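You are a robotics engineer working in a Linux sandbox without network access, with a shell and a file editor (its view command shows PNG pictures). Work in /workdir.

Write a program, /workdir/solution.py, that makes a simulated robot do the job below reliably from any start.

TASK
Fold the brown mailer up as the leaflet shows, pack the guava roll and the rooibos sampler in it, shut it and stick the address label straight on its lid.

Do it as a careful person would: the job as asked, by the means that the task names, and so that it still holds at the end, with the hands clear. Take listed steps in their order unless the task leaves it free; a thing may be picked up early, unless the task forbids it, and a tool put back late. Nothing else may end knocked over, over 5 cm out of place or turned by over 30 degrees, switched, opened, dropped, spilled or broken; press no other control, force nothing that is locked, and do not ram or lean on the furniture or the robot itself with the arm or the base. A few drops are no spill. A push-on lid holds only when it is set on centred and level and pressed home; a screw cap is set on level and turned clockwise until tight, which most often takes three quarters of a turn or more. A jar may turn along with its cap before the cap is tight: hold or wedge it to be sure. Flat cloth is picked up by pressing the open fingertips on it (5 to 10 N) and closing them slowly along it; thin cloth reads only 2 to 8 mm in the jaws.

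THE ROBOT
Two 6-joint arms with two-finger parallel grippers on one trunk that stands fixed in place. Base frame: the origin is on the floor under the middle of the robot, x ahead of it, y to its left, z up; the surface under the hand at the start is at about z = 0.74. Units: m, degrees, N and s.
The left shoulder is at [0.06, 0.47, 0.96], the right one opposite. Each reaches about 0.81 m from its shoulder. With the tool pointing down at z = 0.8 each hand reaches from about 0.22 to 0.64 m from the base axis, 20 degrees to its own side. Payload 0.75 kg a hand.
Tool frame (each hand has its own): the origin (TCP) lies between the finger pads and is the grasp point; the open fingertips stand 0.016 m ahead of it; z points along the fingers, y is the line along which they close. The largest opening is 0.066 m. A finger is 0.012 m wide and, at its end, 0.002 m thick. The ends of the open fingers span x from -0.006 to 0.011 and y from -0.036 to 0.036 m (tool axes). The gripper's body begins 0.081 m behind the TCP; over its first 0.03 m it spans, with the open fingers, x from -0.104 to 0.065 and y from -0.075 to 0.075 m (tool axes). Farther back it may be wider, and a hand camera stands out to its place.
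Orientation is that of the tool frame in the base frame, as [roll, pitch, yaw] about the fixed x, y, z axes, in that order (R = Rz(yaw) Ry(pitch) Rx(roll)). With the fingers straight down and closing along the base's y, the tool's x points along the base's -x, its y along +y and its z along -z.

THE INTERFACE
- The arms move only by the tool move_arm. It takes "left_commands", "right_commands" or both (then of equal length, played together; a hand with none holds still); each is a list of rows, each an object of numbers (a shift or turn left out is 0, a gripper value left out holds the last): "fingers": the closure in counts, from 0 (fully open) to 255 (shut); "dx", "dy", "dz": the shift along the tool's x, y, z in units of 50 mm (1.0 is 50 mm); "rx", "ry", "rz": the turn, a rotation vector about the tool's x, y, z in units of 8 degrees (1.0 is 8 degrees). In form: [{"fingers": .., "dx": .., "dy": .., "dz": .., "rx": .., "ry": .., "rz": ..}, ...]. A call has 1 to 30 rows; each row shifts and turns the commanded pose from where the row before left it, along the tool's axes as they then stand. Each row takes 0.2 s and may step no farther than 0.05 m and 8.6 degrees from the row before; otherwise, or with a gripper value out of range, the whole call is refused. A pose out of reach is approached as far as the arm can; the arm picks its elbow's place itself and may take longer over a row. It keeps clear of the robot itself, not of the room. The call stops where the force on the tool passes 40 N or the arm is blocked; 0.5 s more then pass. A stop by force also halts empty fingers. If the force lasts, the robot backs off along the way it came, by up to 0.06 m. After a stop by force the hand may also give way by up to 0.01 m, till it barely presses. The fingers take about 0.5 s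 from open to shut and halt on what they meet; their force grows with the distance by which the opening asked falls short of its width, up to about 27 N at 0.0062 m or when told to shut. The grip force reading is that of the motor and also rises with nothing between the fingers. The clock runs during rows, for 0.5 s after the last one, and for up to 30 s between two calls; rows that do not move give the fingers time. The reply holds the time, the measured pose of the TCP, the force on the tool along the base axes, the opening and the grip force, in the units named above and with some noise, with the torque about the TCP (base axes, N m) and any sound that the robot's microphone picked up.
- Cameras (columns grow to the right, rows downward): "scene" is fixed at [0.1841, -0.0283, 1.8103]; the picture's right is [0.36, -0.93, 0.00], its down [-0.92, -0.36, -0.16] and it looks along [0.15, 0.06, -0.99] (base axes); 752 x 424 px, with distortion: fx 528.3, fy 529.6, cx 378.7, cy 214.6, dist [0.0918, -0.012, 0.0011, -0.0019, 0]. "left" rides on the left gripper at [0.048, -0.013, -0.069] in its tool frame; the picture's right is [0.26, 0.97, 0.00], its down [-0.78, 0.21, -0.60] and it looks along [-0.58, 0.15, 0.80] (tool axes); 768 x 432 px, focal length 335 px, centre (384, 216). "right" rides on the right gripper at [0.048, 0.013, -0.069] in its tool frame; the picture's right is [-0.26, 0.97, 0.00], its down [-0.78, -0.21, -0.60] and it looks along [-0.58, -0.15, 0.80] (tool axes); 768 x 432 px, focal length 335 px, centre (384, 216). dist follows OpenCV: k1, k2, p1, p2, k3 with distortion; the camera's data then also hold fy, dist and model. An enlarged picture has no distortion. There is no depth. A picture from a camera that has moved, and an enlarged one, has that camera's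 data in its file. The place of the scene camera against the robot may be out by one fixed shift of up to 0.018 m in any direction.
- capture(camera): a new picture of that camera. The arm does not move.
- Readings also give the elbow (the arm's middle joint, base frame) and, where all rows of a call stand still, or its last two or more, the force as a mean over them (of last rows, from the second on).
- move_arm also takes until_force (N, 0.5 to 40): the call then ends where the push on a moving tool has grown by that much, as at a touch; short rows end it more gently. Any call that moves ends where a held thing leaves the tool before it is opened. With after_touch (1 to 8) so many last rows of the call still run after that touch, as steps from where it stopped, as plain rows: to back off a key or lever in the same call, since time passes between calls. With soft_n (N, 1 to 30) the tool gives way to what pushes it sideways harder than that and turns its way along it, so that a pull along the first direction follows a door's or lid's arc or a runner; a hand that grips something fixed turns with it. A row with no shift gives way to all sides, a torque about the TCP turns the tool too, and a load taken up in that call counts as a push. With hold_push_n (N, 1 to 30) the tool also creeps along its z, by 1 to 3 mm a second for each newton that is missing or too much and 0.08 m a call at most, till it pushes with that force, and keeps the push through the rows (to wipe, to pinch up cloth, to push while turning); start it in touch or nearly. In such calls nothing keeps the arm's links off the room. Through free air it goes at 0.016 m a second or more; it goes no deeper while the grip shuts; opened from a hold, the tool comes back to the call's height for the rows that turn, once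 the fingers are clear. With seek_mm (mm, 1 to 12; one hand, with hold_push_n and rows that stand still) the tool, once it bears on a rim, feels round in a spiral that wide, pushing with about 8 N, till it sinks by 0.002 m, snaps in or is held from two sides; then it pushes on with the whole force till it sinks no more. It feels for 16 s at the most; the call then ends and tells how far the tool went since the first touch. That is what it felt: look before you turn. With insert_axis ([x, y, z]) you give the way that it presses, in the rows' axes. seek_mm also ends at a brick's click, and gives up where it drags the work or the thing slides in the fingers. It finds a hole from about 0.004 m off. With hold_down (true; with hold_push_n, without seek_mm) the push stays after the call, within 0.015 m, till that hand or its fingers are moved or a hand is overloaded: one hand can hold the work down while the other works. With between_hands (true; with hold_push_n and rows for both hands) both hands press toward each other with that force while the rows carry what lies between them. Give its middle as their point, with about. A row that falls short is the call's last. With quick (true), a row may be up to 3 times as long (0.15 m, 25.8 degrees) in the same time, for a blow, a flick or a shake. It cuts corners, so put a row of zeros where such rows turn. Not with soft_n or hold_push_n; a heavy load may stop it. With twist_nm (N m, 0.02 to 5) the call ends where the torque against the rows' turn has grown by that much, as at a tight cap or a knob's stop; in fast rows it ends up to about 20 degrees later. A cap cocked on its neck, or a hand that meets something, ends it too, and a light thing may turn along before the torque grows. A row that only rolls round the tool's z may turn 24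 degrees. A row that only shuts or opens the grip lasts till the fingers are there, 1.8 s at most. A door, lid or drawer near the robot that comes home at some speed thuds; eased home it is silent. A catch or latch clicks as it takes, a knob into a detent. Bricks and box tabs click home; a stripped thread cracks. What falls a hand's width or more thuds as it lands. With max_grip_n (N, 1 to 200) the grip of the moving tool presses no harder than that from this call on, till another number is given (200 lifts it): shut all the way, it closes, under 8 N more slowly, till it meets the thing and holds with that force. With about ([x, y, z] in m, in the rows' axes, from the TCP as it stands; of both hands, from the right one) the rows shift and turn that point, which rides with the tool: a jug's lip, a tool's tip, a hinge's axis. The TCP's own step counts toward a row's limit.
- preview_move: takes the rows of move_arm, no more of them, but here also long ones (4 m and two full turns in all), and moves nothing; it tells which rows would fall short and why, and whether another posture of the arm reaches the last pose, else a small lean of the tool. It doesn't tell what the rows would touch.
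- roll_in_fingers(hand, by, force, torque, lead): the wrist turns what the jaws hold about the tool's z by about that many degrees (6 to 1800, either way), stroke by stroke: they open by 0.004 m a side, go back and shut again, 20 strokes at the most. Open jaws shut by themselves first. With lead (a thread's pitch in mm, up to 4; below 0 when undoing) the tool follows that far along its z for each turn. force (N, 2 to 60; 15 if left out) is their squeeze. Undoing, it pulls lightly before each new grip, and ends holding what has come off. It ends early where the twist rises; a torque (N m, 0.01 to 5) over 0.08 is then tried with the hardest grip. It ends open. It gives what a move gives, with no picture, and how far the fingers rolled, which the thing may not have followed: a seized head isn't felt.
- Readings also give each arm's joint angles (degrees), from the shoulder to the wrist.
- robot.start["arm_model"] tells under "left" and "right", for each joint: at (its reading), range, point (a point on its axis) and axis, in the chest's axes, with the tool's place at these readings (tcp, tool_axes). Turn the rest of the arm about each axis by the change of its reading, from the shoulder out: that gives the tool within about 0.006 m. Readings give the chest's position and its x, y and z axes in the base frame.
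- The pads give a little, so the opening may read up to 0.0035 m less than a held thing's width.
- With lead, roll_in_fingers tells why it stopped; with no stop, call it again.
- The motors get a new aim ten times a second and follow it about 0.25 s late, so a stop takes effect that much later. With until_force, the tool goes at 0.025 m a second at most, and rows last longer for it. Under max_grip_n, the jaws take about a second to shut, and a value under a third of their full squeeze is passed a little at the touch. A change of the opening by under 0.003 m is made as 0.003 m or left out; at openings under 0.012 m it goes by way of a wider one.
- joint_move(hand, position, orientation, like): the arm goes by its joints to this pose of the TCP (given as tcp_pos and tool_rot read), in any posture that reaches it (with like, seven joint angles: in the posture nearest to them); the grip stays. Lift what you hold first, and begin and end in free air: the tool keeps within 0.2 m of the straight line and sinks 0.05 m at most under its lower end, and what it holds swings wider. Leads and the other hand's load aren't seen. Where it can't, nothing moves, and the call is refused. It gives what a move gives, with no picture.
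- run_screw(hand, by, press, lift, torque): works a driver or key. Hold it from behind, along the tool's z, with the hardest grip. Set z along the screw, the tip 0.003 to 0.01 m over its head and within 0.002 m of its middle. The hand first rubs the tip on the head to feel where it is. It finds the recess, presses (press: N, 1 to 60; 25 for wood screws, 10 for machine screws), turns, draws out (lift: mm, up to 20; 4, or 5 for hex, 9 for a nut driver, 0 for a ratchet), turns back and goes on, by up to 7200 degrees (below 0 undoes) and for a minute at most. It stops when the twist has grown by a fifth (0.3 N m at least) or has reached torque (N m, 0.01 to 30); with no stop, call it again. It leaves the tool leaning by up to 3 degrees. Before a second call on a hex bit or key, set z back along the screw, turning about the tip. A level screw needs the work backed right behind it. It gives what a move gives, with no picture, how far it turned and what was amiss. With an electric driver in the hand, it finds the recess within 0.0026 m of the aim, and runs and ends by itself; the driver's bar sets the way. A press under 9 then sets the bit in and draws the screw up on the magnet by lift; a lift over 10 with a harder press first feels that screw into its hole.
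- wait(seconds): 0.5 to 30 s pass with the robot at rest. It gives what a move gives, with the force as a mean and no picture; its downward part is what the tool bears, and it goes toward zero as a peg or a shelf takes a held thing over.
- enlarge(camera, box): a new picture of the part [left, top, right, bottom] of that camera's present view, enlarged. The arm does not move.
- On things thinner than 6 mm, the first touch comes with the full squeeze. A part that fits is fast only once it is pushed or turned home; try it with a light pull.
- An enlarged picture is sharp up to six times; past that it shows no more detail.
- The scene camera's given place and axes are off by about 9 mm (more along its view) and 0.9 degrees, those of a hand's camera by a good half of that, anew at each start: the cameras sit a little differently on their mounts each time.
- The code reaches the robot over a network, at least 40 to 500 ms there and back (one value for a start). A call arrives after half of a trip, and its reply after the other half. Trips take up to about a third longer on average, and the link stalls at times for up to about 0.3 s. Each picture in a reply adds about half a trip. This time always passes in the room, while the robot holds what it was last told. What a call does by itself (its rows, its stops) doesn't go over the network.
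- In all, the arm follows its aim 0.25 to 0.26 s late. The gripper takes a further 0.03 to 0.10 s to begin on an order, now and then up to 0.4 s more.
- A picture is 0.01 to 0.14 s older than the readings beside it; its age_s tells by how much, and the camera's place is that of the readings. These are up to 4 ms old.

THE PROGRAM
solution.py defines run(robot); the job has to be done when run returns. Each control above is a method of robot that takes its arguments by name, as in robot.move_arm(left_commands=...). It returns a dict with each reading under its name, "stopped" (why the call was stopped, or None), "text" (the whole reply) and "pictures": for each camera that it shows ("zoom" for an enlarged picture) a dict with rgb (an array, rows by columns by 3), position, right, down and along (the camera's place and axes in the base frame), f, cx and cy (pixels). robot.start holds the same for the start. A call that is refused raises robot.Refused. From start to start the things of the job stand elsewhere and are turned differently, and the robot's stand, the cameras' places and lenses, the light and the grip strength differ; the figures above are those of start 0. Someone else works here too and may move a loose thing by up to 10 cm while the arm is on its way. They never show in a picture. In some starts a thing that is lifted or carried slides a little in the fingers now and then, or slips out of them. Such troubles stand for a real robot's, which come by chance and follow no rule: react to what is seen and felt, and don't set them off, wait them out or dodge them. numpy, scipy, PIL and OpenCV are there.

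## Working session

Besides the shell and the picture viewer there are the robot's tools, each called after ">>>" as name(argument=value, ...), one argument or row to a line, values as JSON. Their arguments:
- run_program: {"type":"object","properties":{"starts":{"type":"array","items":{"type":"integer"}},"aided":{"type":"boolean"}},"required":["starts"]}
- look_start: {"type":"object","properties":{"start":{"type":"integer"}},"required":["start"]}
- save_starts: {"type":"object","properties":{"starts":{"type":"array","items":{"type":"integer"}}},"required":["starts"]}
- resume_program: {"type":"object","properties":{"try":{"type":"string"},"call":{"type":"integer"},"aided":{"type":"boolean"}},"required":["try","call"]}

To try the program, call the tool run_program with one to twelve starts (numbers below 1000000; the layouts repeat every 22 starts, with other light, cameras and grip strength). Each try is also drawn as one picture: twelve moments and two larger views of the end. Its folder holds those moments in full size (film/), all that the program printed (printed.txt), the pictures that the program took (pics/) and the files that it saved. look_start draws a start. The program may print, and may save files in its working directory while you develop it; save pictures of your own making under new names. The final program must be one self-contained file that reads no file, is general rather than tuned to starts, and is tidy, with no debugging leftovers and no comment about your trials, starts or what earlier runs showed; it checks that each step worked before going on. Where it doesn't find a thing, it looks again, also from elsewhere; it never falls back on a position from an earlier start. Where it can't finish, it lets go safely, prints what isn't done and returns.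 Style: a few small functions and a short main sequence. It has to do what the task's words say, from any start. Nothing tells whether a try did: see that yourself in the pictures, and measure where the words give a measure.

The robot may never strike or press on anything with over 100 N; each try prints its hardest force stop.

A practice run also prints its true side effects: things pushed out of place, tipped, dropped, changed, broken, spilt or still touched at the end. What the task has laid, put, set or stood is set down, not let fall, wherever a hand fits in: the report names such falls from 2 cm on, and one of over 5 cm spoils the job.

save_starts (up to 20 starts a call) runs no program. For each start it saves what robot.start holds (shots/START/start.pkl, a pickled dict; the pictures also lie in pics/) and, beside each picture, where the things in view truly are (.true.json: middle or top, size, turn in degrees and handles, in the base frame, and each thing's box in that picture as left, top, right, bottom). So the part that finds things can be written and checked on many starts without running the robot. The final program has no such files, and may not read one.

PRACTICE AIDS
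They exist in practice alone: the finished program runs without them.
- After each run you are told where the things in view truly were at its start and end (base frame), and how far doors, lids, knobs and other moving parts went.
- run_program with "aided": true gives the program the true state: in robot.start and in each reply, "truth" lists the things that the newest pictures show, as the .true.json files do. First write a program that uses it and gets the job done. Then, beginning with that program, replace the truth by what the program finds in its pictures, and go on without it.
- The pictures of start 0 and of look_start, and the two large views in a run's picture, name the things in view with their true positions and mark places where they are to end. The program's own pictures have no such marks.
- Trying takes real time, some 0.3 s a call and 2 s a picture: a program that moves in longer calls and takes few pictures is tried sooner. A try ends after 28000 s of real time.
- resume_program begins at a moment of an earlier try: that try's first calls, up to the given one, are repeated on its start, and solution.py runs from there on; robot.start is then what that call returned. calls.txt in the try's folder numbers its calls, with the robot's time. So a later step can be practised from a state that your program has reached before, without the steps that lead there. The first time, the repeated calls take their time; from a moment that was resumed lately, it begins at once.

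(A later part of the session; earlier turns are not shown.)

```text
truly, parts that move: brown mailer right outer wall turns from 90 (shut) to 0 (open) degrees: -0 at the start, -0 to 90.5 on the way, 89.5 at the end; brown mailer right back ear turns from 90 (shut) to 0 (open) degrees: 0 at the start, -8.4 to 155.5 on the way, 89.5 at the end; brown mailer right wall top turns from 90 (shut) to 0 (open) degrees: 0 at the start, -0.2 to 99.2 on the way, 90.4 at the end; brown mailer right inner wall turns from 90 (shut) to 0 (open) degrees: 0 at the start, 0 to 109.2 on the way, 89 at the end; brown mailer left front ear turns from 90 (shut) to 0 (open) degrees: -0 at the start, -8.1 to 151.5 on the way, 89.5 at the end; brown mailer right front ear turns from 90 (shut) to 0 (open) degrees: -0 at the start, -8.1 to 158.3 on the way, 89.5 at the end; brown mailer back wall turns from 90 (shut) to 0 (open) degrees: -0 at the start, -0 to 92.4 on the way, 89.3 at the end; brown mailer left outer wall turns from 90 (shut) to 0 (open) degrees: -0 at the start, -0 to 90.7 on the way, 89.5 at the end
Trying to pack the guava roll: the guava roll is not held by its middle
Trying to pack the guava roll: the guava roll is not held by its middle
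Trying to pack the guava roll: the guava roll is not held by its middle
Trying to pack the guava roll: the guava roll is not held by its middle
Trying to pack the guava roll: the guava roll is not held by its middle
Not done: pack the guava roll; pack the rooibos sampler; fold the flap and the wings; shut the lid; stick the label on

start 333: the program ran to its end; ended at 1198 s after 630 calls; force stops 0; side effects: none; picture: runs/097_start333/film.png
truly, at the start (base frame, m): brown mailer middle [0.323, 0.003, 0.741], turned -118.0 degrees; guava roll middle [0.346, 0.362, 0.748], turned 141.0 degrees; brown mailer inside top [0.326, 0.001, 0.743], turned -118.0 degrees; rooibos sampler middle [0.474, 0.282, 0.749], turned 98.0 degrees; address label middle [0.339, -0.384, 0.815], turned -103.0 degrees; brown mailer left inner wall middle [0.412, 0.169, 0.741], turned to 0.0 degrees (shut 90.0, open 0.0); brown mailer left wall top middle [0.397, 0.14, 0.741], turned to 0.0 degrees (shut 90.0, open 0.0); brown mailer right back ear middle [0.343, -0.138, 0.741], turned to 0.0 degrees (shut 90.0, open 0.0); brown mailer left front ear middle [0.303, 0.144, 0.741], turned to -0.0 degrees (shut 90.0, open 0.0); brown mailer right outer wall middle [0.265, -0.105, 0.741], turned to -0.0 degrees (shut 90.0, open 0.0); brown mailer back wall middle [0.399, -0.038, 0.741], turned to -0.0 degrees (shut 90.0, open 0.0); brown mailer left outer wall middle [0.381, 0.111, 0.741], turned to -0.0 degrees (shut 90.0, open 0.0); brown mailer right wall top middle [0.249, -0.134, 0.741], turned to 0.0 degrees (shut 90.0, open 0.0); brown mailer right lid wing middle [0.425, -0.17, 0.741], turned to 0.0 degrees (shut 90.0, open 0.0); brown mailer right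 inner wall middle [0.234, -0.163, 0.741], turned to 0.0 degrees (shut 90.0, open 0.0); brown mailer lid middle [0.473, -0.078, 0.741], turned to -0.0 degrees (shut 90.0, open 0.0)
truly, at the end (base frame, m): brown mailer middle [0.422, 0.017, 0.741], turned -91.0 degrees; address label middle [0.422, 0.019, 0.802], turned -91.0 degrees; brown mailer left wall top middle [0.423, 0.107, 0.801], turned to 89.1 degrees (shut 90.0, open 0.0); brown mailer right wall top middle [0.421, -0.073, 0.8], turned to 90.9 degrees (shut 90.0, open 0.0); label feeder middle [0.38, -0.393, 0.777], turned -103.0 degrees; brown mailer left outer wall middle [0.423, 0.111, 0.771], turned to 89.5 degrees (shut 90.0, open 0.0); brown mailer right outer wall middle [0.42, -0.076, 0.771], turned to 89.5 degrees (shut 90.0, open 0.0); brown mailer left front ear middle [0.391, 0.108, 0.77], turned to 89.5 degrees (shut 90.0, open 0.0); brown mailer left inner wall middle [0.423, 0.104, 0.772], turned to 90.2 degrees (shut 90.0, open 0.0); brown mailer right front ear middle [0.389, -0.072, 0.77], turned to 89.5 degrees (shut 90.0, open 0.0); brown mailer right inner wall middle [0.421, -0.069, 0.771], turned to 88.4 degrees (shut 90.0, open 0.0); brown mailer left lid wing middle [0.423, 0.094, 0.779], turned to 103.2 degrees (shut 90.0, open 0.0); brown mailer right lid wing middle [0.421, -0.06, 0.779], turned to 103.2 degrees (shut 90.0, open 0.0); brown mailer lid middle [0.422, 0.017, 0.8], turned to 89.9 degrees (shut 90.0, open 0.0); white plug middle [0.31, 0.482, 0.746], turned 178.0 degrees; brown mailer tuck flap middle [0.368, 0.018, 0.773], turned to 89.7 degrees (shut 90.0, open 0.0)
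truly, parts that move: brown mailer left inner wall turns from 90 (shut) to 0 (open) degrees: 0 at the start, -1.6 to 103.2 on the way, 90.2 at the end; brown mailer left wall top turns from 90 (shut) to 0 (open) degrees: 0 at the start, 0 to 92.6 on the way, 89.1 at the end; brown mailer right back ear turns from 90 (shut) to 0 (open) degrees: 0 at the start, -10.8 to 156.8 on the way, 89.5 at the end; brown mailer left front ear turns from 90 (shut) to 0 (open) degrees: -0 at the start, -10.2 to 153.1 on the way, 89.5 at the end; brown mailer right outer wall turns from 90 (shut) to 0 (open) degrees: -0 at the start, -0 to 90.5 on the way, 89.5 at the end; brown mailer back wall turns from 90 (shut) to 0 (open) degrees: -0 at the start, -0 to 92.1 on the way, 90.9 at the end; brown mailer left outer wall turns from 90 (shut) to 0 (open) degrees: -0 at the start, -0 to 90.5 on the way, 89.5 at the end; brown mailer right wall top turns from 90 (shut) to 0 (open) degrees: 0 at the start, -0.2 to 99.3 on the way, 90.9 at the end
Trying to pack the guava roll: stopped in row 4 (left hand): the held thing left the tool; the commanded pose is now the measured one
Trying to pack the guava roll: stopped in row 3 (left hand): the held thing left the tool; the commanded pose is now the measured one
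The mailer is folded, packed, shut and labelled.

start 334: the program ran to its end; ended at 1233 s after 557 calls; force stops 0; side effects: none; picture: runs/097_start334/film.png
truly, at the start (base frame, m): brown mailer middle [0.293, 0.03, 0.741], turned -86.0 degrees; guava roll middle [0.242, 0.323, 0.748], turned -116.0 degrees; brown mailer inside top [0.297, 0.03, 0.743], turned -86.0 degrees; rooibos sampler middle [0.407, 0.366, 0.749], turned 124.0 degrees; address label middle [0.467, -0.257, 0.815], turned -99.0 degrees; brown mailer right outer wall middle [0.303, -0.093, 0.741], turned to -0.0 degrees (shut 90.0, open 0.0); brown mailer right wall top middle [0.305, -0.126, 0.741], turned to 0.0 degrees (shut 90.0, open 0.0); brown mailer right front ear middle [0.218, -0.091, 0.741], turned to -0.0 degrees (shut 90.0, open 0.0); brown mailer right inner wall middle [0.308, -0.158, 0.741], turned to 0.0 degrees (shut 90.0, open 0.0); brown mailer right back ear middle [0.386, -0.078, 0.741], turned to 0.0 degrees (shut 90.0, open 0.0); brown mailer front wall middle [0.208, 0.023, 0.741], turned to -0.0 degrees (shut 90.0, open 0.0); brown mailer back wall middle [0.379, 0.036, 0.741], turned to -0.0 degrees (shut 90.0, open 0.0); brown mailer left inner wall middle [0.279, 0.217, 0.741], turned to 0.0 degrees (shut 90.0, open 0.0); brown mailer left wall top middle [0.281, 0.185, 0.741], turned to 0.0 degrees (shut 90.0, open 0.0); brown mailer right lid wing middle [0.472, -0.061, 0.741], turned to 0.0 degrees (shut 90.0, open 0.0); brown mailer left back ear middle [0.369, 0.151, 0.741], turned to 0.0 degrees (shut 90.0, open 0.0)
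truly, at the end (base frame, m): brown mailer middle [0.421, 0.069, 0.741], turned -91.0 degrees; address label middle [0.421, 0.07, 0.801], turned -90.0 degrees; label feeder middle [0.508, -0.264, 0.777], turned -99.0 degrees; brown mailer left wall top middle [0.422, 0.159, 0.801], turned to 83.9 degrees (shut 90.0, open 0.0); brown mailer right wall top middle [0.42, -0.021, 0.801], turned to 89.9 degrees (shut 90.0, open 0.0); brown mailer left outer wall middle [0.422, 0.163, 0.771], turned to 89.6 degrees (shut 90.0, open 0.0); brown mailer right outer wall middle [0.42, -0.024, 0.771], turned to 89.5 degrees (shut 90.0, open 0.0); brown mailer left inner wall middle [0.422, 0.155, 0.772], turned to 95.4 degrees (shut 90.0, open 0.0); brown mailer right front ear middle [0.388, -0.021, 0.77], turned to 89.5 degrees (shut 90.0, open 0.0); brown mailer left lid wing middle [0.422, 0.146, 0.778], turned to 103.2 degrees (shut 90.0, open 0.0); brown mailer right inner wall middle [0.42, -0.017, 0.772], turned to 89.5 degrees (shut 90.0, open 0.0); brown mailer right lid wing middle [0.42, -0.008, 0.778], turned to 103.2 degrees (shut 90.0, open 0.0); brown mailer lid middle [0.421, 0.069, 0.799], turned to 90.4 degrees (shut 90.0, open 0.0); brown mailer tuck flap middle [0.367, 0.07, 0.772], turned to 89.2 degrees (shut 90.0, open 0.0); brown mailer front wall middle [0.364, 0.07, 0.771], turned to 89.4 degrees (shut 90.0, open 0.0); brown mailer back wall middle [0.477, 0.068, 0.771], turned to 91.0 degrees (shut 90.0, open 0.0)
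truly, parts that move: brown mailer right outer wall turns from 90 (shut) to 0 (open) degrees: -0 at the start, -0 to 90.5 on the way, 89.5 at the end; brown mailer right wall top turns from 90 (shut) to 0 (open) degrees: 0 at the start, -0.2 to 99.1 on the way, 89.9 at the end; brown mailer right front ear turns from 90 (shut) to 0 (open) degrees: -0 at the start, -17.2 to 153.5 on the way, 89.5 at the end; brown mailer right inner wall turns from 90 (shut) to 0 (open) degrees: 0 at the start, 0 to 106.8 on the way, 89.5 at the end; brown mailer right back ear turns from 90 (shut) to 0 (open) degrees: 0 at the start, -8.4 to 156.9 on the way, 89.5 at the end; brown mailer front wall turns from 90 (shut) to 0 (open) degrees: -0 at the start, -0 to 144 on the way, 89.4 at the end; brown mailer back wall turns from 90 (shut) to 0 (open) degrees: -0 at the start, -0 to 91.9 on the way, 91 at the end; brown mailer left inner wall turns from 90 (shut) to 0 (open) degrees: 0 at the start, 0 to 110.1 on the way, 95.4 at the end
The mailer is folded, packed, shut and labelled.

start 335: the program ran to its end; ended at 1111 s after 576 calls; force stops 0; side effects: none; picture: runs/097_start335/film.png
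truly, at the start (base frame, m): brown mailer middle [0.284, -0.131, 0.741], turned -119.0 degrees; guava roll middle [0.528, 0.207, 0.748], turned 27.0 degrees; brown mailer inside top [0.287, -0.133, 0.743], turned -119.0 degrees; rooibos sampler middle [0.323, 0.231, 0.749], turned -140.0 degrees; address label middle [0.296, -0.539, 0.815], turned -101.0 degrees; brown mailer left inner wall middle [0.374, 0.034, 0.741], turned to 0.0 degrees (shut 90.0, open 0.0); brown mailer left wall top middle [0.359, 0.005, 0.741], turned to 0.0 degrees (shut 90.0, open 0.0); brown mailer left outer wall middle [0.343, -0.023, 0.741], turned to -0.0 degrees (shut 90.0, open 0.0); brown mailer left front ear middle [0.265, 0.01, 0.741], turned to -0.0 degrees (shut 90.0, open 0.0); brown mailer left back ear middle [0.413, -0.071, 0.741], turned to 0.0 degrees (shut 90.0, open 0.0); brown mailer right lid wing middle [0.385, -0.304, 0.741], turned to 0.0 degrees (shut 90.0, open 0.0); brown mailer right back ear middle [0.303, -0.273, 0.741], turned to 0.0 degrees (shut 90.0, open 0.0); brown mailer lid middle [0.434, -0.213, 0.741], turned to -0.0 degrees (shut 90.0, open 0.0); brown mailer back wall middle [0.36, -0.173, 0.741], turned to -0.0 degrees (shut 90.0, open 0.0); brown mailer front wall middle [0.209, -0.09, 0.741], turned to 0.0 degrees (shut 90.0, open 0.0); brown mailer tuck flap middle [0.504, -0.252, 0.741], turned to -0.0 degrees (shut 90.0, open 0.0)
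truly, at the end (base frame, m): brown mailer middle [0.408, 0.02, 0.741], turned -91.0 degrees; address label middle [0.409, 0.018, 0.8], turned -92.0 degrees; white plug middle [0.381, 0.356, 0.746], turned 170.0 degrees; brown mailer left wall top middle [0.41, 0.11, 0.801], turned to 83.3 degrees (shut 90.0, open 0.0); brown mailer right wall top middle [0.406, -0.07, 0.801], turned to 89.7 degrees (shut 90.0, open 0.0); brown mailer left outer wall middle [0.41, 0.113, 0.771], turned to 89.6 degrees (shut 90.0, open 0.0); brown mailer left front ear middle [0.378, 0.111, 0.77], turned to 89.5 degrees (shut 90.0, open 0.0); brown mailer right outer wall middle [0.405, -0.074, 0.771], turned to 89.5 degrees (shut 90.0, open 0.0); blue plug middle [0.317, 0.396, 0.746], turned 170.0 degrees; brown mailer left inner wall middle [0.41, 0.106, 0.772], turned to 95.9 degrees (shut 90.0, open 0.0); brown mailer right front ear middle [0.374, -0.069, 0.77], turned to 89.5 degrees (shut 90.0, open 0.0); brown mailer left lid wing middle [0.41, 0.097, 0.777], turned to 103.2 degrees (shut 90.0, open 0.0); brown mailer right inner wall middle [0.406, -0.067, 0.772], turned to 89.6 degrees (shut 90.0, open 0.0); brown mailer right lid wing middle [0.407, -0.057, 0.777], turned to 103.2 degrees (shut 90.0, open 0.0); brown mailer lid middle [0.408, 0.02, 0.798], turned to 91.5 degrees (shut 90.0, open 0.0); brown mailer front wall middle [0.351, 0.021, 0.771], turned to 89.5 degrees (shut 90.0, open 0.0)
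truly, parts that move: brown mailer left inner wall turns from 90 (shut) to 0 (open) degrees: 0 at the start, -1.6 to 109.4 on the way, 95.9 at the end; brown mailer left wall top turns from 90 (shut) to 0 (open) degrees: 0 at the start, 0 to 88 on the way, 83.3 at the end; brown mailer left outer wall turns from 90 (shut) to 0 (open) degrees: -0 at the start, -0 to 91 on the way, 89.6 at the end; brown mailer left front ear turns from 90 (shut) to 0 (open) degrees: -0 at the start, -16.3 to 153.1 on the way, 89.5 at the end; brown mailer left back ear turns from 90 (shut) to 0 (open) degrees: 0 at the start, -6.8 to 153.1 on the way, 89.5 at the end; brown mailer right lid wing turns from 90 (shut) to 0 (open) degrees: 0 at the start, -0.8 to 172 on the way, 103.2 at the end; brown mailer right back ear turns from 90 (shut) to 0 (open) degrees: 0 at the start, -6.8 to 153.4 on the way, 89.5 at the end; brown mailer lid turns from 90 (shut) to 0 (open) degrees: -0 at the start, -0.8 to 91.5 on the way, 91.5 at the end
The mailer is folded, packed, shut and labelled.

start 336: the program ran to its end; ended at 1048 s after 571 calls; force stops 0; side effects: none; picture: runs/097_start336/film.png
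truly, at the start (base frame, m): brown mailer middle [0.332, 0.1, 0.741], turned -110.0 degrees; guava roll middle [0.318, 0.341, 0.748], turned -151.0 degrees; brown mailer inside top [0.336, 0.098, 0.743], turned -110.0 degrees; rooibos sampler middle [0.519, 0.345, 0.749], turned 66.0 degrees; address label middle [0.262, -0.351, 0.815], turned -118.0 degrees; brown mailer left inner wall middle [0.398, 0.276, 0.741], turned to 0.0 degrees (shut 90.0, open 0.0); white plug middle [0.306, 0.497, 0.746], turned -179.0 degrees; brown mailer left wall top middle [0.387, 0.246, 0.741], turned to 0.0 degrees (shut 90.0, open 0.0); brown mailer left front ear middle [0.293, 0.237, 0.741], turned to -0.0 degrees (shut 90.0, open 0.0); brown mailer left outer wall middle [0.375, 0.215, 0.741], turned to -0.0 degrees (shut 90.0, open 0.0); brown mailer right back ear middle [0.371, -0.037, 0.741], turned to 0.0 degrees (shut 90.0, open 0.0); brown mailer right outer wall middle [0.289, -0.015, 0.741], turned to -0.0 degrees (shut 90.0, open 0.0); brown mailer right wall top middle [0.278, -0.046, 0.741], turned to 0.0 degrees (shut 90.0, open 0.0); brown mailer right inner wall middle [0.266, -0.076, 0.741], turned to 0.0 degrees (shut 90.0, open 0.0); blue plug middle [0.236, 0.524, 0.746], turned -179.0 degrees; brown mailer right lid wing middle [0.456, -0.057, 0.741], turned to 0.0 degrees (shut 90.0, open 0.0)
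truly, at the end (base frame, m): brown mailer middle [0.41, 0.014, 0.741], turned -92.0 degrees; address label middle [0.408, 0.016, 0.8], turned -92.0 degrees; brown mailer left wall top middle [0.412, 0.104, 0.801], turned to 80.1 degrees (shut 90.0, open 0.0); brown mailer right wall top middle [0.407, -0.077, 0.801], turned to 88.7 degrees (shut 90.0, open 0.0); label feeder middle [0.3, -0.37, 0.777], turned -118.0 degrees; brown mailer left outer wall middle [0.412, 0.107, 0.771], turned to 89.6 degrees (shut 90.0, open 0.0); brown mailer left front ear middle [0.381, 0.105, 0.77], turned to 89.5 degrees (shut 90.0, open 0.0); brown mailer right outer wall middle [0.407, -0.08, 0.771], turned to 89.5 degrees (shut 90.0, open 0.0); brown mailer left inner wall middle [0.412, 0.1, 0.773], turned to 99.1 degrees (shut 90.0, open 0.0); brown mailer left lid wing middle [0.413, 0.091, 0.777], turned to 103.1 degrees (shut 90.0, open 0.0); brown mailer right inner wall middle [0.407, -0.073, 0.772], turned to 90.6 degrees (shut 90.0, open 0.0); brown mailer right lid wing middle [0.408, -0.063, 0.777], turned to 103.1 degrees (shut 90.0, open 0.0); brown mailer lid middle [0.41, 0.014, 0.798], turned to 91.5 degrees (shut 90.0, open 0.0); brown mailer front wall middle [0.353, 0.015, 0.771], turned to 89.5 degrees (shut 90.0, open 0.0); brown mailer tuck flap middle [0.356, 0.015, 0.77], turned to 88.1 degrees (shut 90.0, open 0.0); white plug middle [0.306, 0.497, 0.746], turned -179.0 degrees
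truly, parts that move: brown mailer left inner wall turns from 90 (shut) to 0 (open) degrees: 0 at the start, -1.1 to 110.8 on the way, 99.1 at the end; brown mailer left wall top turns from 90 (shut) to 0 (open) degrees: 0 at the start, 0 to 85.7 on the way, 80.1 at the end; brown mailer left front ear turns from 90 (shut) to 0 (open) degrees: -0 at the start, -7.6 to 152.4 on the way, 89.5 at the end; brown mailer left outer wall turns from 90 (shut) to 0 (open) degrees: -0 at the start, -0.8 to 90.5 on the way, 89.6 at the end; brown mailer right back ear turns from 90 (shut) to 0 (open) degrees: 0 at the start, -7.9 to 155.1 on the way, 89.5 at the end; brown mailer right outer wall turns from 90 (shut) to 0 (open) degrees: -0 at the start, -0.2 to 90.5 on the way, 89.5 at the end; brown mailer right wall top turns from 90 (shut) to 0 (open) degrees: 0 at the start, -0.2 to 99.2 on the way, 88.7 at the end; brown mailer right inner wall turns from 90 (shut) to 0 (open) degrees: 0 at the start, 0 to 110.6 on the way, 90.6 at the end
The mailer is folded, packed, shut and labelled.

start 337: the program ran to its end; ended at 1070 s after 567 calls; force stops 0; side effects: none; picture: runs/097_start337/film.png
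truly, at the start (base frame, m): brown mailer middle [0.314, -0.019, 0.741], turned -122.0 degrees; guava roll middle [0.468, 0.294, 0.748], turned -145.0 degrees; brown mailer inside top [0.318, -0.021, 0.743], turned -122.0 degrees; rooibos sampler middle [0.279, 0.283, 0.749], turned -88.0 degrees; address label middle [0.3, -0.358, 0.815], turned -107.0 degrees; brown mailer left inner wall middle [0.414, 0.141, 0.741], turned to 0.0 degrees (shut 90.0, open 0.0); brown mailer left wall top middle [0.397, 0.114, 0.741], turned to 0.0 degrees (shut 90.0, open 0.0); brown mailer right back ear middle [0.325, -0.161, 0.741], turned to 0.0 degrees (shut 90.0, open 0.0); brown mailer back wall middle [0.387, -0.064, 0.741], turned to -0.0 degrees (shut 90.0, open 0.0); brown mailer right outer wall middle [0.249, -0.123, 0.741], turned to -0.0 degrees (shut 90.0, open 0.0); brown mailer left outer wall middle [0.379, 0.086, 0.741], turned to -0.0 degrees (shut 90.0, open 0.0); brown mailer left front ear middle [0.303, 0.124, 0.741], turned to -0.0 degrees (shut 90.0, open 0.0); brown mailer right wall top middle [0.232, -0.151, 0.741], turned to 0.0 degrees (shut 90.0, open 0.0); brown mailer right lid wing middle [0.405, -0.197, 0.741], turned to 0.0 degrees (shut 90.0, open 0.0); brown mailer lid middle [0.459, -0.109, 0.741], turned to -0.0 degrees (shut 90.0, open 0.0); brown mailer right inner wall middle [0.215, -0.178, 0.741], turned to 0.0 degrees (shut 90.0, open 0.0)
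truly, at the end (base frame, m): brown mailer middle [0.408, 0.025, 0.741], turned -91.0 degrees; address label middle [0.408, 0.03, 0.801], turned -92.0 degrees; brown mailer right wall top middle [0.406, -0.065, 0.8], turned to 90.5 degrees (shut 90.0, open 0.0); brown mailer left wall top middle [0.41, 0.116, 0.801], turned to 89.1 degrees (shut 90.0, open 0.0); label feeder middle [0.341, -0.37, 0.777], turned -107.0 degrees; brown mailer right outer wall middle [0.406, -0.068, 0.771], turned to 89.5 degrees (shut 90.0, open 0.0); brown mailer left outer wall middle [0.41, 0.119, 0.771], turned to 89.5 degrees (shut 90.0, open 0.0); brown mailer left front ear middle [0.378, 0.116, 0.77], turned to 89.5 degrees (shut 90.0, open 0.0); brown mailer right inner wall middle [0.406, -0.061, 0.771], turned to 88.8 degrees (shut 90.0, open 0.0); brown mailer left inner wall middle [0.41, 0.112, 0.772], turned to 90.2 degrees (shut 90.0, open 0.0); brown mailer right lid wing middle [0.407, -0.052, 0.778], turned to 103.1 degrees (shut 90.0, open 0.0); brown mailer left lid wing middle [0.41, 0.102, 0.778], turned to 103.1 degrees (shut 90.0, open 0.0); brown mailer lid middle [0.409, 0.025, 0.799], turned to 90.7 degrees (shut 90.0, open 0.0); white plug middle [0.295, 0.498, 0.746], turned -178.0 degrees; brown mailer tuck flap middle [0.354, 0.027, 0.771], turned to 88.9 degrees (shut 90.0, open 0.0); brown mailer front wall middle [0.351, 0.027, 0.771], turned to 89.4 degrees (shut 90.0, open 0.0)
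truly, parts that move: brown mailer left inner wall turns from 90 (shut) to 0 (open) degrees: 0 at the start, 0 to 103.8 on the way, 90.2 at the end; brown mailer left wall top turns from 90 (shut) to 0 (open) degrees: 0 at the start, 0 to 92 on the way, 89.1 at the end; brown mailer right back ear turns from 90 (shut) to 0 (open) degrees: 0 at the start, -11.1 to 156.4 on the way, 89.5 at the end; brown mailer back wall turns from 90 (shut) to 0 (open) degrees: -0 at the start, -0 to 92.4 on the way, 91 at the end; brown mailer right outer wall turns from 90 (shut) to 0 (open) degrees: -0 at the start, -0 to 90.5 on the way, 89.5 at the end; brown mailer left outer wall turns from 90 (shut) to 0 (open) degrees: -0 at the start, -0 to 90.6 on the way, 89.5 at the end; brown mailer left front ear turns from 90 (shut) to 0 (open) degrees: -0 at the start, -7.1 to 153.9 on the way, 89.5 at the end; brown mailer right wall top turns from 90 (shut) to 0 (open) degrees: 0 at the start, -0.2 to 99.2 on the way, 90.5 at the end
The mailer is folded, packed, shut and labelled.

start 338: the program ran to its end; ended at 1084 s after 566 calls; force stops 0; side effects: none; picture: runs/097_start338/film.png
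truly, at the start (base frame, m): brown mailer middle [0.337, -0.062, 0.741], turned -100.0 degrees; guava roll middle [0.425, 0.258, 0.748], turned -74.0 degrees; brown mailer inside top [0.341, -0.063, 0.743], turned -100.0 degrees; rooibos sampler middle [0.285, 0.239, 0.749], turned 54.0 degrees; address label middle [0.316, -0.405, 0.815], turned -103.0 degrees; brown mailer left inner wall middle [0.369, 0.123, 0.741], turned to 0.0 degrees (shut 90.0, open 0.0); brown mailer left wall top middle [0.363, 0.091, 0.741], turned to 0.0 degrees (shut 90.0, open 0.0); brown mailer right back ear middle [0.401, -0.19, 0.741], turned to 0.0 degrees (shut 90.0, open 0.0); brown mailer right wall top middle [0.31, -0.216, 0.741], turned to 0.0 degrees (shut 90.0, open 0.0); brown mailer right outer wall middle [0.316, -0.183, 0.741], turned to -0.0 degrees (shut 90.0, open 0.0); brown mailer right inner wall middle [0.305, -0.248, 0.741], turned to 0.0 degrees (shut 90.0, open 0.0); brown mailer left outer wall middle [0.358, 0.059, 0.741], turned to -0.0 degrees (shut 90.0, open 0.0); brown mailer left back ear middle [0.44, 0.037, 0.741], turned to 0.0 degrees (shut 90.0, open 0.0); brown mailer right lid wing middle [0.488, -0.193, 0.741], turned to 0.0 degrees (shut 90.0, open 0.0); brown mailer left front ear middle [0.273, 0.065, 0.741], turned to -0.0 degrees (shut 90.0, open 0.0); brown mailer right front ear middle [0.234, -0.161, 0.741], turned to -0.0 degrees (shut 90.0, open 0.0)
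truly, at the end (base frame, m): brown mailer middle [0.42, -0.011, 0.741], turned -90.0 degrees; address label middle [0.419, -0.012, 0.801], turned -89.0 degrees; brown mailer left wall top middle [0.42, 0.08, 0.801], turned to 85.7 degrees (shut 90.0, open 0.0); brown mailer right wall top middle [0.42, -0.101, 0.8], turned to 90.9 degrees (shut 90.0, open 0.0); label feeder middle [0.356, -0.415, 0.777], turned -103.0 degrees; brown mailer left outer wall middle [0.42, 0.083, 0.771], turned to 89.5 degrees (shut 90.0, open 0.0); brown mailer left front ear middle [0.388, 0.079, 0.77], turned to 89.5 degrees (shut 90.0, open 0.0); brown mailer right outer wall middle [0.42, -0.104, 0.771], turned to 89.5 degrees (shut 90.0, open 0.0); brown mailer left inner wall middle [0.42, 0.076, 0.772], turned to 93.6 degrees (shut 90.0, open 0.0); brown mailer right front ear middle [0.388, -0.101, 0.77], turned to 89.5 degrees (shut 90.0, open 0.0); brown mailer right inner wall middle [0.42, -0.097, 0.771], turned to 88.4 degrees (shut 90.0, open 0.0); brown mailer left lid wing middle [0.42, 0.066, 0.778], turned to 103.2 degrees (shut 90.0, open 0.0); brown mailer right lid wing middle [0.42, -0.088, 0.778], turned to 103.2 degrees (shut 90.0, open 0.0); brown mailer lid middle [0.421, -0.011, 0.799], turned to 90.3 degrees (shut 90.0, open 0.0); white plug middle [0.341, 0.474, 0.746], turned 176.0 degrees; brown mailer tuck flap middle [0.366, -0.011, 0.772], turned to 89.3 degrees (shut 90.0, open 0.0)
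truly, parts that move: brown mailer left inner wall turns from 90 (shut) to 0 (open) degrees: 0 at the start, -1.2 to 110 on the way, 93.6 at the end; brown mailer left wall top turns from 90 (shut) to 0 (open) degrees: 0 at the start, 0 to 90.5 on the way, 85.7 at the end; brown mailer right back ear turns from 90 (shut) to 0 (open) degrees: 0 at the start, -9.6 to 156.5 on the way, 89.5 at the end; brown mailer right wall top turns from 90 (shut) to 0 (open) degrees: 0 at the start, -0.1 to 99.3 on the way, 90.9 at the end; brown mailer right outer wall turns from 90 (shut) to 0 (open) degrees: -0 at the start, -1.6 to 90.5 on the way, 89.5 at the end; brown mailer right inner wall turns from 90 (shut) to 0 (open) degrees: 0 at the start, 0 to 106.9 on the way, 88.4 at the end; brown mailer left outer wall turns from 90 (shut) to 0 (open) degrees: -0 at the start, -0 to 90.8 on the way, 89.5 at the end; brown mailer left back ear turns from 90 (shut) to 0 (open) degrees: 0 at the start, -9.6 to 155.5 on the way, 89.5 at the end
The mailer is folded, packed, shut and labelled.

start 339: the program ran to its end; ended at 1208 s after 590 calls; force stops 0; side effects: none; picture: runs/097_start339/film.png
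truly, at the start (base frame, m): brown mailer middle [0.284, 0.053, 0.741], turned -93.0 degrees; guava roll middle [0.452, 0.317, 0.748], turned 8.0 degrees; brown mailer inside top [0.288, 0.052, 0.743], turned -93.0 degrees; rooibos sampler middle [0.305, 0.369, 0.749], turned 51.0 degrees; address label middle [0.274, -0.39, 0.815], turned -89.0 degrees; brown mailer right outer wall middle [0.278, -0.07, 0.741], turned to -0.0 degrees (shut 90.0, open 0.0); brown mailer right wall top middle [0.276, -0.103, 0.741], turned to 0.0 degrees (shut 90.0, open 0.0); brown mailer right inner wall middle [0.274, -0.135, 0.741], turned to 0.0 degrees (shut 90.0, open 0.0); brown mailer right back ear middle [0.363, -0.067, 0.741], turned to 0.0 degrees (shut 90.0, open 0.0); brown mailer right front ear middle [0.193, -0.058, 0.741], turned to -0.0 degrees (shut 90.0, open 0.0); brown mailer back wall middle [0.37, 0.048, 0.741], turned to -0.0 degrees (shut 90.0, open 0.0); brown mailer left inner wall middle [0.294, 0.24, 0.741], turned to 0.0 degrees (shut 90.0, open 0.0); brown mailer front wall middle [0.198, 0.057, 0.741], turned to -0.0 degrees (shut 90.0, open 0.0); brown mailer left wall top middle [0.292, 0.208, 0.741], turned to 0.0 degrees (shut 90.0, open 0.0); brown mailer right lid wing middle [0.45, -0.06, 0.741], turned to 0.0 degrees (shut 90.0, open 0.0); brown mailer left outer wall middle [0.291, 0.175, 0.741], turned to -0.0 degrees (shut 90.0, open 0.0)
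truly, at the end (base frame, m): brown mailer middle [0.416, 0.02, 0.741], turned -91.0 degrees; address label middle [0.415, 0.02, 0.8], turned -91.0 degrees; brown mailer left wall top middle [0.418, 0.11, 0.801], turned to 85.7 degrees (shut 90.0, open 0.0); brown mailer right wall top middle [0.414, -0.07, 0.801], turned to 90.3 degrees (shut 90.0, open 0.0); brown mailer left outer wall middle [0.418, 0.114, 0.771], turned to 89.5 degrees (shut 90.0, open 0.0); brown mailer left front ear middle [0.386, 0.111, 0.77], turned to 89.5 degrees (shut 90.0, open 0.0); brown mailer left inner wall middle [0.418, 0.106, 0.772], turned to 93.6 degrees (shut 90.0, open 0.0); label feeder middle [0.316, -0.389, 0.777], turned -89.0 degrees; brown mailer right outer wall middle [0.414, -0.073, 0.771], turned to 89.5 degrees (shut 90.0, open 0.0); brown mailer left lid wing middle [0.418, 0.097, 0.777], turned to 103.2 degrees (shut 90.0, open 0.0); brown mailer right inner wall middle [0.414, -0.066, 0.771], turned to 89.0 degrees (shut 90.0, open 0.0); brown mailer right lid wing middle [0.415, -0.057, 0.777], turned to 103.2 degrees (shut 90.0, open 0.0); brown mailer lid middle [0.417, 0.02, 0.798], turned to 91.3 degrees (shut 90.0, open 0.0); white plug middle [0.325, 0.485, 0.746], turned 179.0 degrees; brown mailer front wall middle [0.359, 0.021, 0.771], turned to 89.5 degrees (shut 90.0, open 0.0); brown mailer tuck flap middle [0.362, 0.021, 0.77], turned to 88.3 degrees (shut 90.0, open 0.0)
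truly, parts that move: brown mailer right outer wall turns from 90 (shut) to 0 (open) degrees: -0 at the start, -0 to 90.5 on the way, 89.5 at the end; brown mailer right wall top turns from 90 (shut) to 0 (open) degrees: 0 at the start, -0.2 to 99.1 on the way, 90.3 at the end; brown mailer right inner wall turns from 90 (shut) to 0 (open) degrees: 0 at the start, 0 to 110 on the way, 89 at the end; brown mailer right back ear turns from 90 (shut) to 0 (open) degrees: 0 at the start, -8.9 to 156.1 on the way, 89.5 at the end; brown mailer right front ear turns from 90 (shut) to 0 (open) degrees: -0 at the start, -13.4 to 159.1 on the way, 89.5 at the end; brown mailer back wall turns from 90 (shut) to 0 (open) degrees: -0 at the start, -0 to 92.4 on the way, 91 at the end; brown mailer left inner wall turns from 90 (shut) to 0 (open) degrees: 0 at the start, 0 to 110.2 on the way, 93.6 at the end; brown mailer front wall turns from 90 (shut) to 0 (open) degrees: -0 at the start, -0 to 142.7 on the way, 89.5 at the end
Trying to pack the rooibos sampler: stopped in row 3 (left hand): the held thing left the tool; the commanded pose is now the measured one
The mailer is folded, packed, shut and labelled.

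start 340: the program ran to its end; ended at 1031 s after 562 calls; force stops 0; side effects: none; picture: runs/097_start340/film.png
truly, at the start (base frame, m): brown mailer middle [0.296, 0.021, 0.741], turned -63.0 degrees; guava roll middle [0.424, 0.383, 0.748], turned 47.0 degrees; brown mailer inside top [0.299, 0.023, 0.743], turned -63.0 degrees; rooibos sampler middle [0.241, 0.42, 0.749], turned 83.0 degrees; address label middle [0.394, -0.295, 0.815], turned -101.0 degrees; brown mailer front wall middle [0.219, -0.018, 0.741], turned to 0.0 degrees (shut 90.0, open 0.0); brown mailer right outer wall middle [0.351, -0.089, 0.741], turned to -0.0 degrees (shut 90.0, open 0.0); brown mailer back wall middle [0.373, 0.06, 0.741], turned to -0.0 degrees (shut 90.0, open 0.0); brown mailer right front ear middle [0.272, -0.12, 0.741], turned to -0.0 degrees (shut 90.0, open 0.0); brown mailer left lid wing middle [0.402, 0.191, 0.741], turned to 0.0 degrees (shut 90.0, open 0.0); brown mailer right wall top middle [0.366, -0.118, 0.741], turned to 0.0 degrees (shut 90.0, open 0.0); brown mailer right back ear middle [0.423, -0.043, 0.741], turned to 0.0 degrees (shut 90.0, open 0.0); brown mailer left outer wall middle [0.24, 0.131, 0.741], turned to -0.0 degrees (shut 90.0, open 0.0); brown mailer left front ear middle [0.169, 0.085, 0.741], turned to -0.0 degrees (shut 90.0, open 0.0); brown mailer right inner wall middle [0.381, -0.147, 0.741], turned to 0.0 degrees (shut 90.0, open 0.0); dryer leaflet middle [0.675, 0.295, 0.873], turned 100.0 degrees
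truly, at the end (base frame, m): brown mailer middle [0.414, 0.046, 0.741], turned -90.0 degrees; address label middle [0.415, 0.045, 0.801], turned -90.0 degrees; label feeder middle [0.435, -0.303, 0.777], turned -101.0 degrees; brown mailer left wall top middle [0.413, 0.136, 0.801], turned to 85.2 degrees (shut 90.0, open 0.0); brown mailer right wall top middle [0.414, -0.045, 0.801], turned to 89.3 degrees (shut 90.0, open 0.0); brown mailer left outer wall middle [0.413, 0.139, 0.771], turned to 89.5 degrees (shut 90.0, open 0.0); brown mailer left front ear middle [0.381, 0.136, 0.77], turned to 89.5 degrees (shut 90.0, open 0.0); brown mailer left inner wall middle [0.413, 0.132, 0.772], turned to 94.0 degrees (shut 90.0, open 0.0); brown mailer right outer wall middle [0.414, -0.048, 0.771], turned to 89.5 degrees (shut 90.0, open 0.0); brown mailer left lid wing middle [0.414, 0.123, 0.778], turned to 103.2 degrees (shut 90.0, open 0.0); brown mailer right front ear middle [0.383, -0.045, 0.77], turned to 89.5 degrees (shut 90.0, open 0.0); brown mailer right inner wall middle [0.414, -0.041, 0.772], turned to 90.0 degrees (shut 90.0, open 0.0); brown mailer right lid wing middle [0.415, -0.031, 0.778], turned to 103.2 degrees (shut 90.0, open 0.0); brown mailer lid middle [0.414, 0.046, 0.799], turned to 90.4 degrees (shut 90.0, open 0.0); brown mailer tuck flap middle [0.36, 0.045, 0.772], turned to 89.2 degrees (shut 90.0, open 0.0); brown mailer front wall middle [0.357, 0.045, 0.771], turned to 89.4 degrees (shut 90.0, open 0.0)
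truly, parts that move: brown mailer front wall turns from 90 (shut) to 0 (open) degrees: 0 at the start, 0 to 140.1 on the way, 89.4 at the end; brown mailer right outer wall turns from 90 (shut) to 0 (open) degrees: -0 at the start, -0 to 90.5 on the way, 89.5 at the end; brown mailer back wall turns from 90 (shut) to 0 (open) degrees: -0 at the start, -0 to 92 on the way, 91 at the end; brown mailer right front ear turns from 90 (shut) to 0 (open) degrees: -0 at the start, -7.7 to 158.1 on the way, 89.5 at the end; brown mailer left lid wing turns from 90 (shut) to 0 (open) degrees: 0 at the start, -5.8 to 172 on the way, 103.2 at the end; brown mailer right wall top turns from 90 (shut) to 0 (open) degrees: 0 at the start, -0.2 to 99.2 on the way, 89.3 at the end; brown mailer right back ear turns from 90 (shut) to 0 (open) degrees: 0 at the start, -12.1 to 156.2 on the way, 89.5 at the end; brown mailer left outer wall turns from 90 (shut) to 0 (open) degrees: -0 at the start, -0 to 90.6 on the way, 89.5 at the end
The mailer is folded, packed, shut and labelled.

start 341: the program ran to its end; ended at 1110 s after 588 calls; force stops 0; side effects: none; picture: runs/097_start341/film.png
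truly, at the start (base frame, m): brown mailer middle [0.374, -0.088, 0.741], turned -135.0 degrees; guava roll middle [0.558, 0.133, 0.748], turned -28.0 degrees; brown mailer inside top [0.377, -0.091, 0.743], turned -135.0 degrees; rooibos sampler middle [0.495, 0.256, 0.749], turned -71.0 degrees; address label middle [0.325, -0.38, 0.815], turned -110.0 degrees; brown mailer left front ear middle [0.396, 0.053, 0.741], turned to -0.0 degrees (shut 90.0, open 0.0); brown mailer right back ear middle [0.352, -0.229, 0.741], turned to 0.0 degrees (shut 90.0, open 0.0); brown mailer right outer wall middle [0.287, -0.175, 0.741], turned to -0.0 degrees (shut 90.0, open 0.0); brown mailer right lid wing middle [0.421, -0.283, 0.741], turned to 0.0 degrees (shut 90.0, open 0.0); brown mailer right wall top middle [0.263, -0.198, 0.741], turned to 0.0 degrees (shut 90.0, open 0.0); brown mailer left inner wall middle [0.508, 0.044, 0.741], turned to 0.0 degrees (shut 90.0, open 0.0); brown mailer left wall top middle [0.485, 0.022, 0.741], turned to 0.0 degrees (shut 90.0, open 0.0); brown mailer left outer wall middle [0.461, -0.001, 0.741], turned to -0.0 degrees (shut 90.0, open 0.0); label feeder middle [0.365, -0.395, 0.777], turned -110.0 degrees; brown mailer right inner wall middle [0.24, -0.22, 0.741], turned to 0.0 degrees (shut 90.0, open 0.0); brown mailer back wall middle [0.435, -0.149, 0.741], turned to -0.0 degrees (shut 90.0, open 0.0)
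truly, at the end (base frame, m): brown mailer middle [0.409, -0.002, 0.741], turned -92.0 degrees; address label middle [0.409, -0.002, 0.801], turned -93.0 degrees; label feeder middle [0.365, -0.395, 0.777], turned -110.0 degrees; brown mailer left wall top middle [0.412, 0.088, 0.801], turned to 88.4 degrees (shut 90.0, open 0.0); brown mailer right wall top middle [0.405, -0.092, 0.801], turned to 89.8 degrees (shut 90.0, open 0.0); brown mailer left outer wall middle [0.412, 0.092, 0.771], turned to 89.5 degrees (shut 90.0, open 0.0); brown mailer left front ear middle [0.38, 0.09, 0.77], turned to 89.5 degrees (shut 90.0, open 0.0); brown mailer right outer wall middle [0.405, -0.095, 0.771], turned to 89.5 degrees (shut 90.0, open 0.0); brown mailer left inner wall middle [0.412, 0.085, 0.772], turned to 90.9 degrees (shut 90.0, open 0.0); brown mailer left lid wing middle [0.412, 0.075, 0.778], turned to 103.2 degrees (shut 90.0, open 0.0); brown mailer right inner wall middle [0.405, -0.088, 0.772], turned to 89.5 degrees (shut 90.0, open 0.0); brown mailer right lid wing middle [0.406, -0.079, 0.778], turned to 103.2 degrees (shut 90.0, open 0.0); brown mailer lid middle [0.409, -0.002, 0.799], turned to 90.6 degrees (shut 90.0, open 0.0); white plug middle [0.433, 0.479, 0.746], turned 169.0 degrees; brown mailer tuck flap middle [0.355, 0.0, 0.771], turned to 89.0 degrees (shut 90.0, open 0.0); brown mailer front wall middle [0.352, 0.001, 0.771], turned to 89.5 degrees (shut 90.0, open 0.0)
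truly, parts that move: brown mailer left front ear turns from 90 (shut) to 0 (open) degrees: -0 at the start, -17.4 to 154 on the way, 89.5 at the end; brown mailer right back ear turns from 90 (shut) to 0 (open) degrees: 0 at the start, -8 to 156.1 on the way, 89.5 at the end; brown mailer right outer wall turns from 90 (shut) to 0 (open) degrees: -0 at the start, -0.3 to 90.5 on the way, 89.5 at the end; brown mailer right lid wing turns from 90 (shut) to 0 (open) degrees: 0 at the start, -4 to 172 on the way, 103.2 at the end; brown mailer right wall top turns from 90 (shut) to 0 (open) degrees: 0 at the start, -0.2 to 99.3 on the way, 89.8 at the end; brown mailer left inner wall turns from 90 (shut) to 0 (open) degrees: 0 at the start, 0 to 110.7 on the way, 90.9 at the end; brown mailer left wall top turns from 90 (shut) to 0 (open) degrees: 0 at the start, 0 to 91.6 on the way, 88.4 at the end; brown mailer left outer wall turns from 90 (shut) to 0 (open) degrees: -0 at the start, -0 to 90.5 on the way, 89.5 at the end
The mailer is folded, packed, shut and labelled.
```

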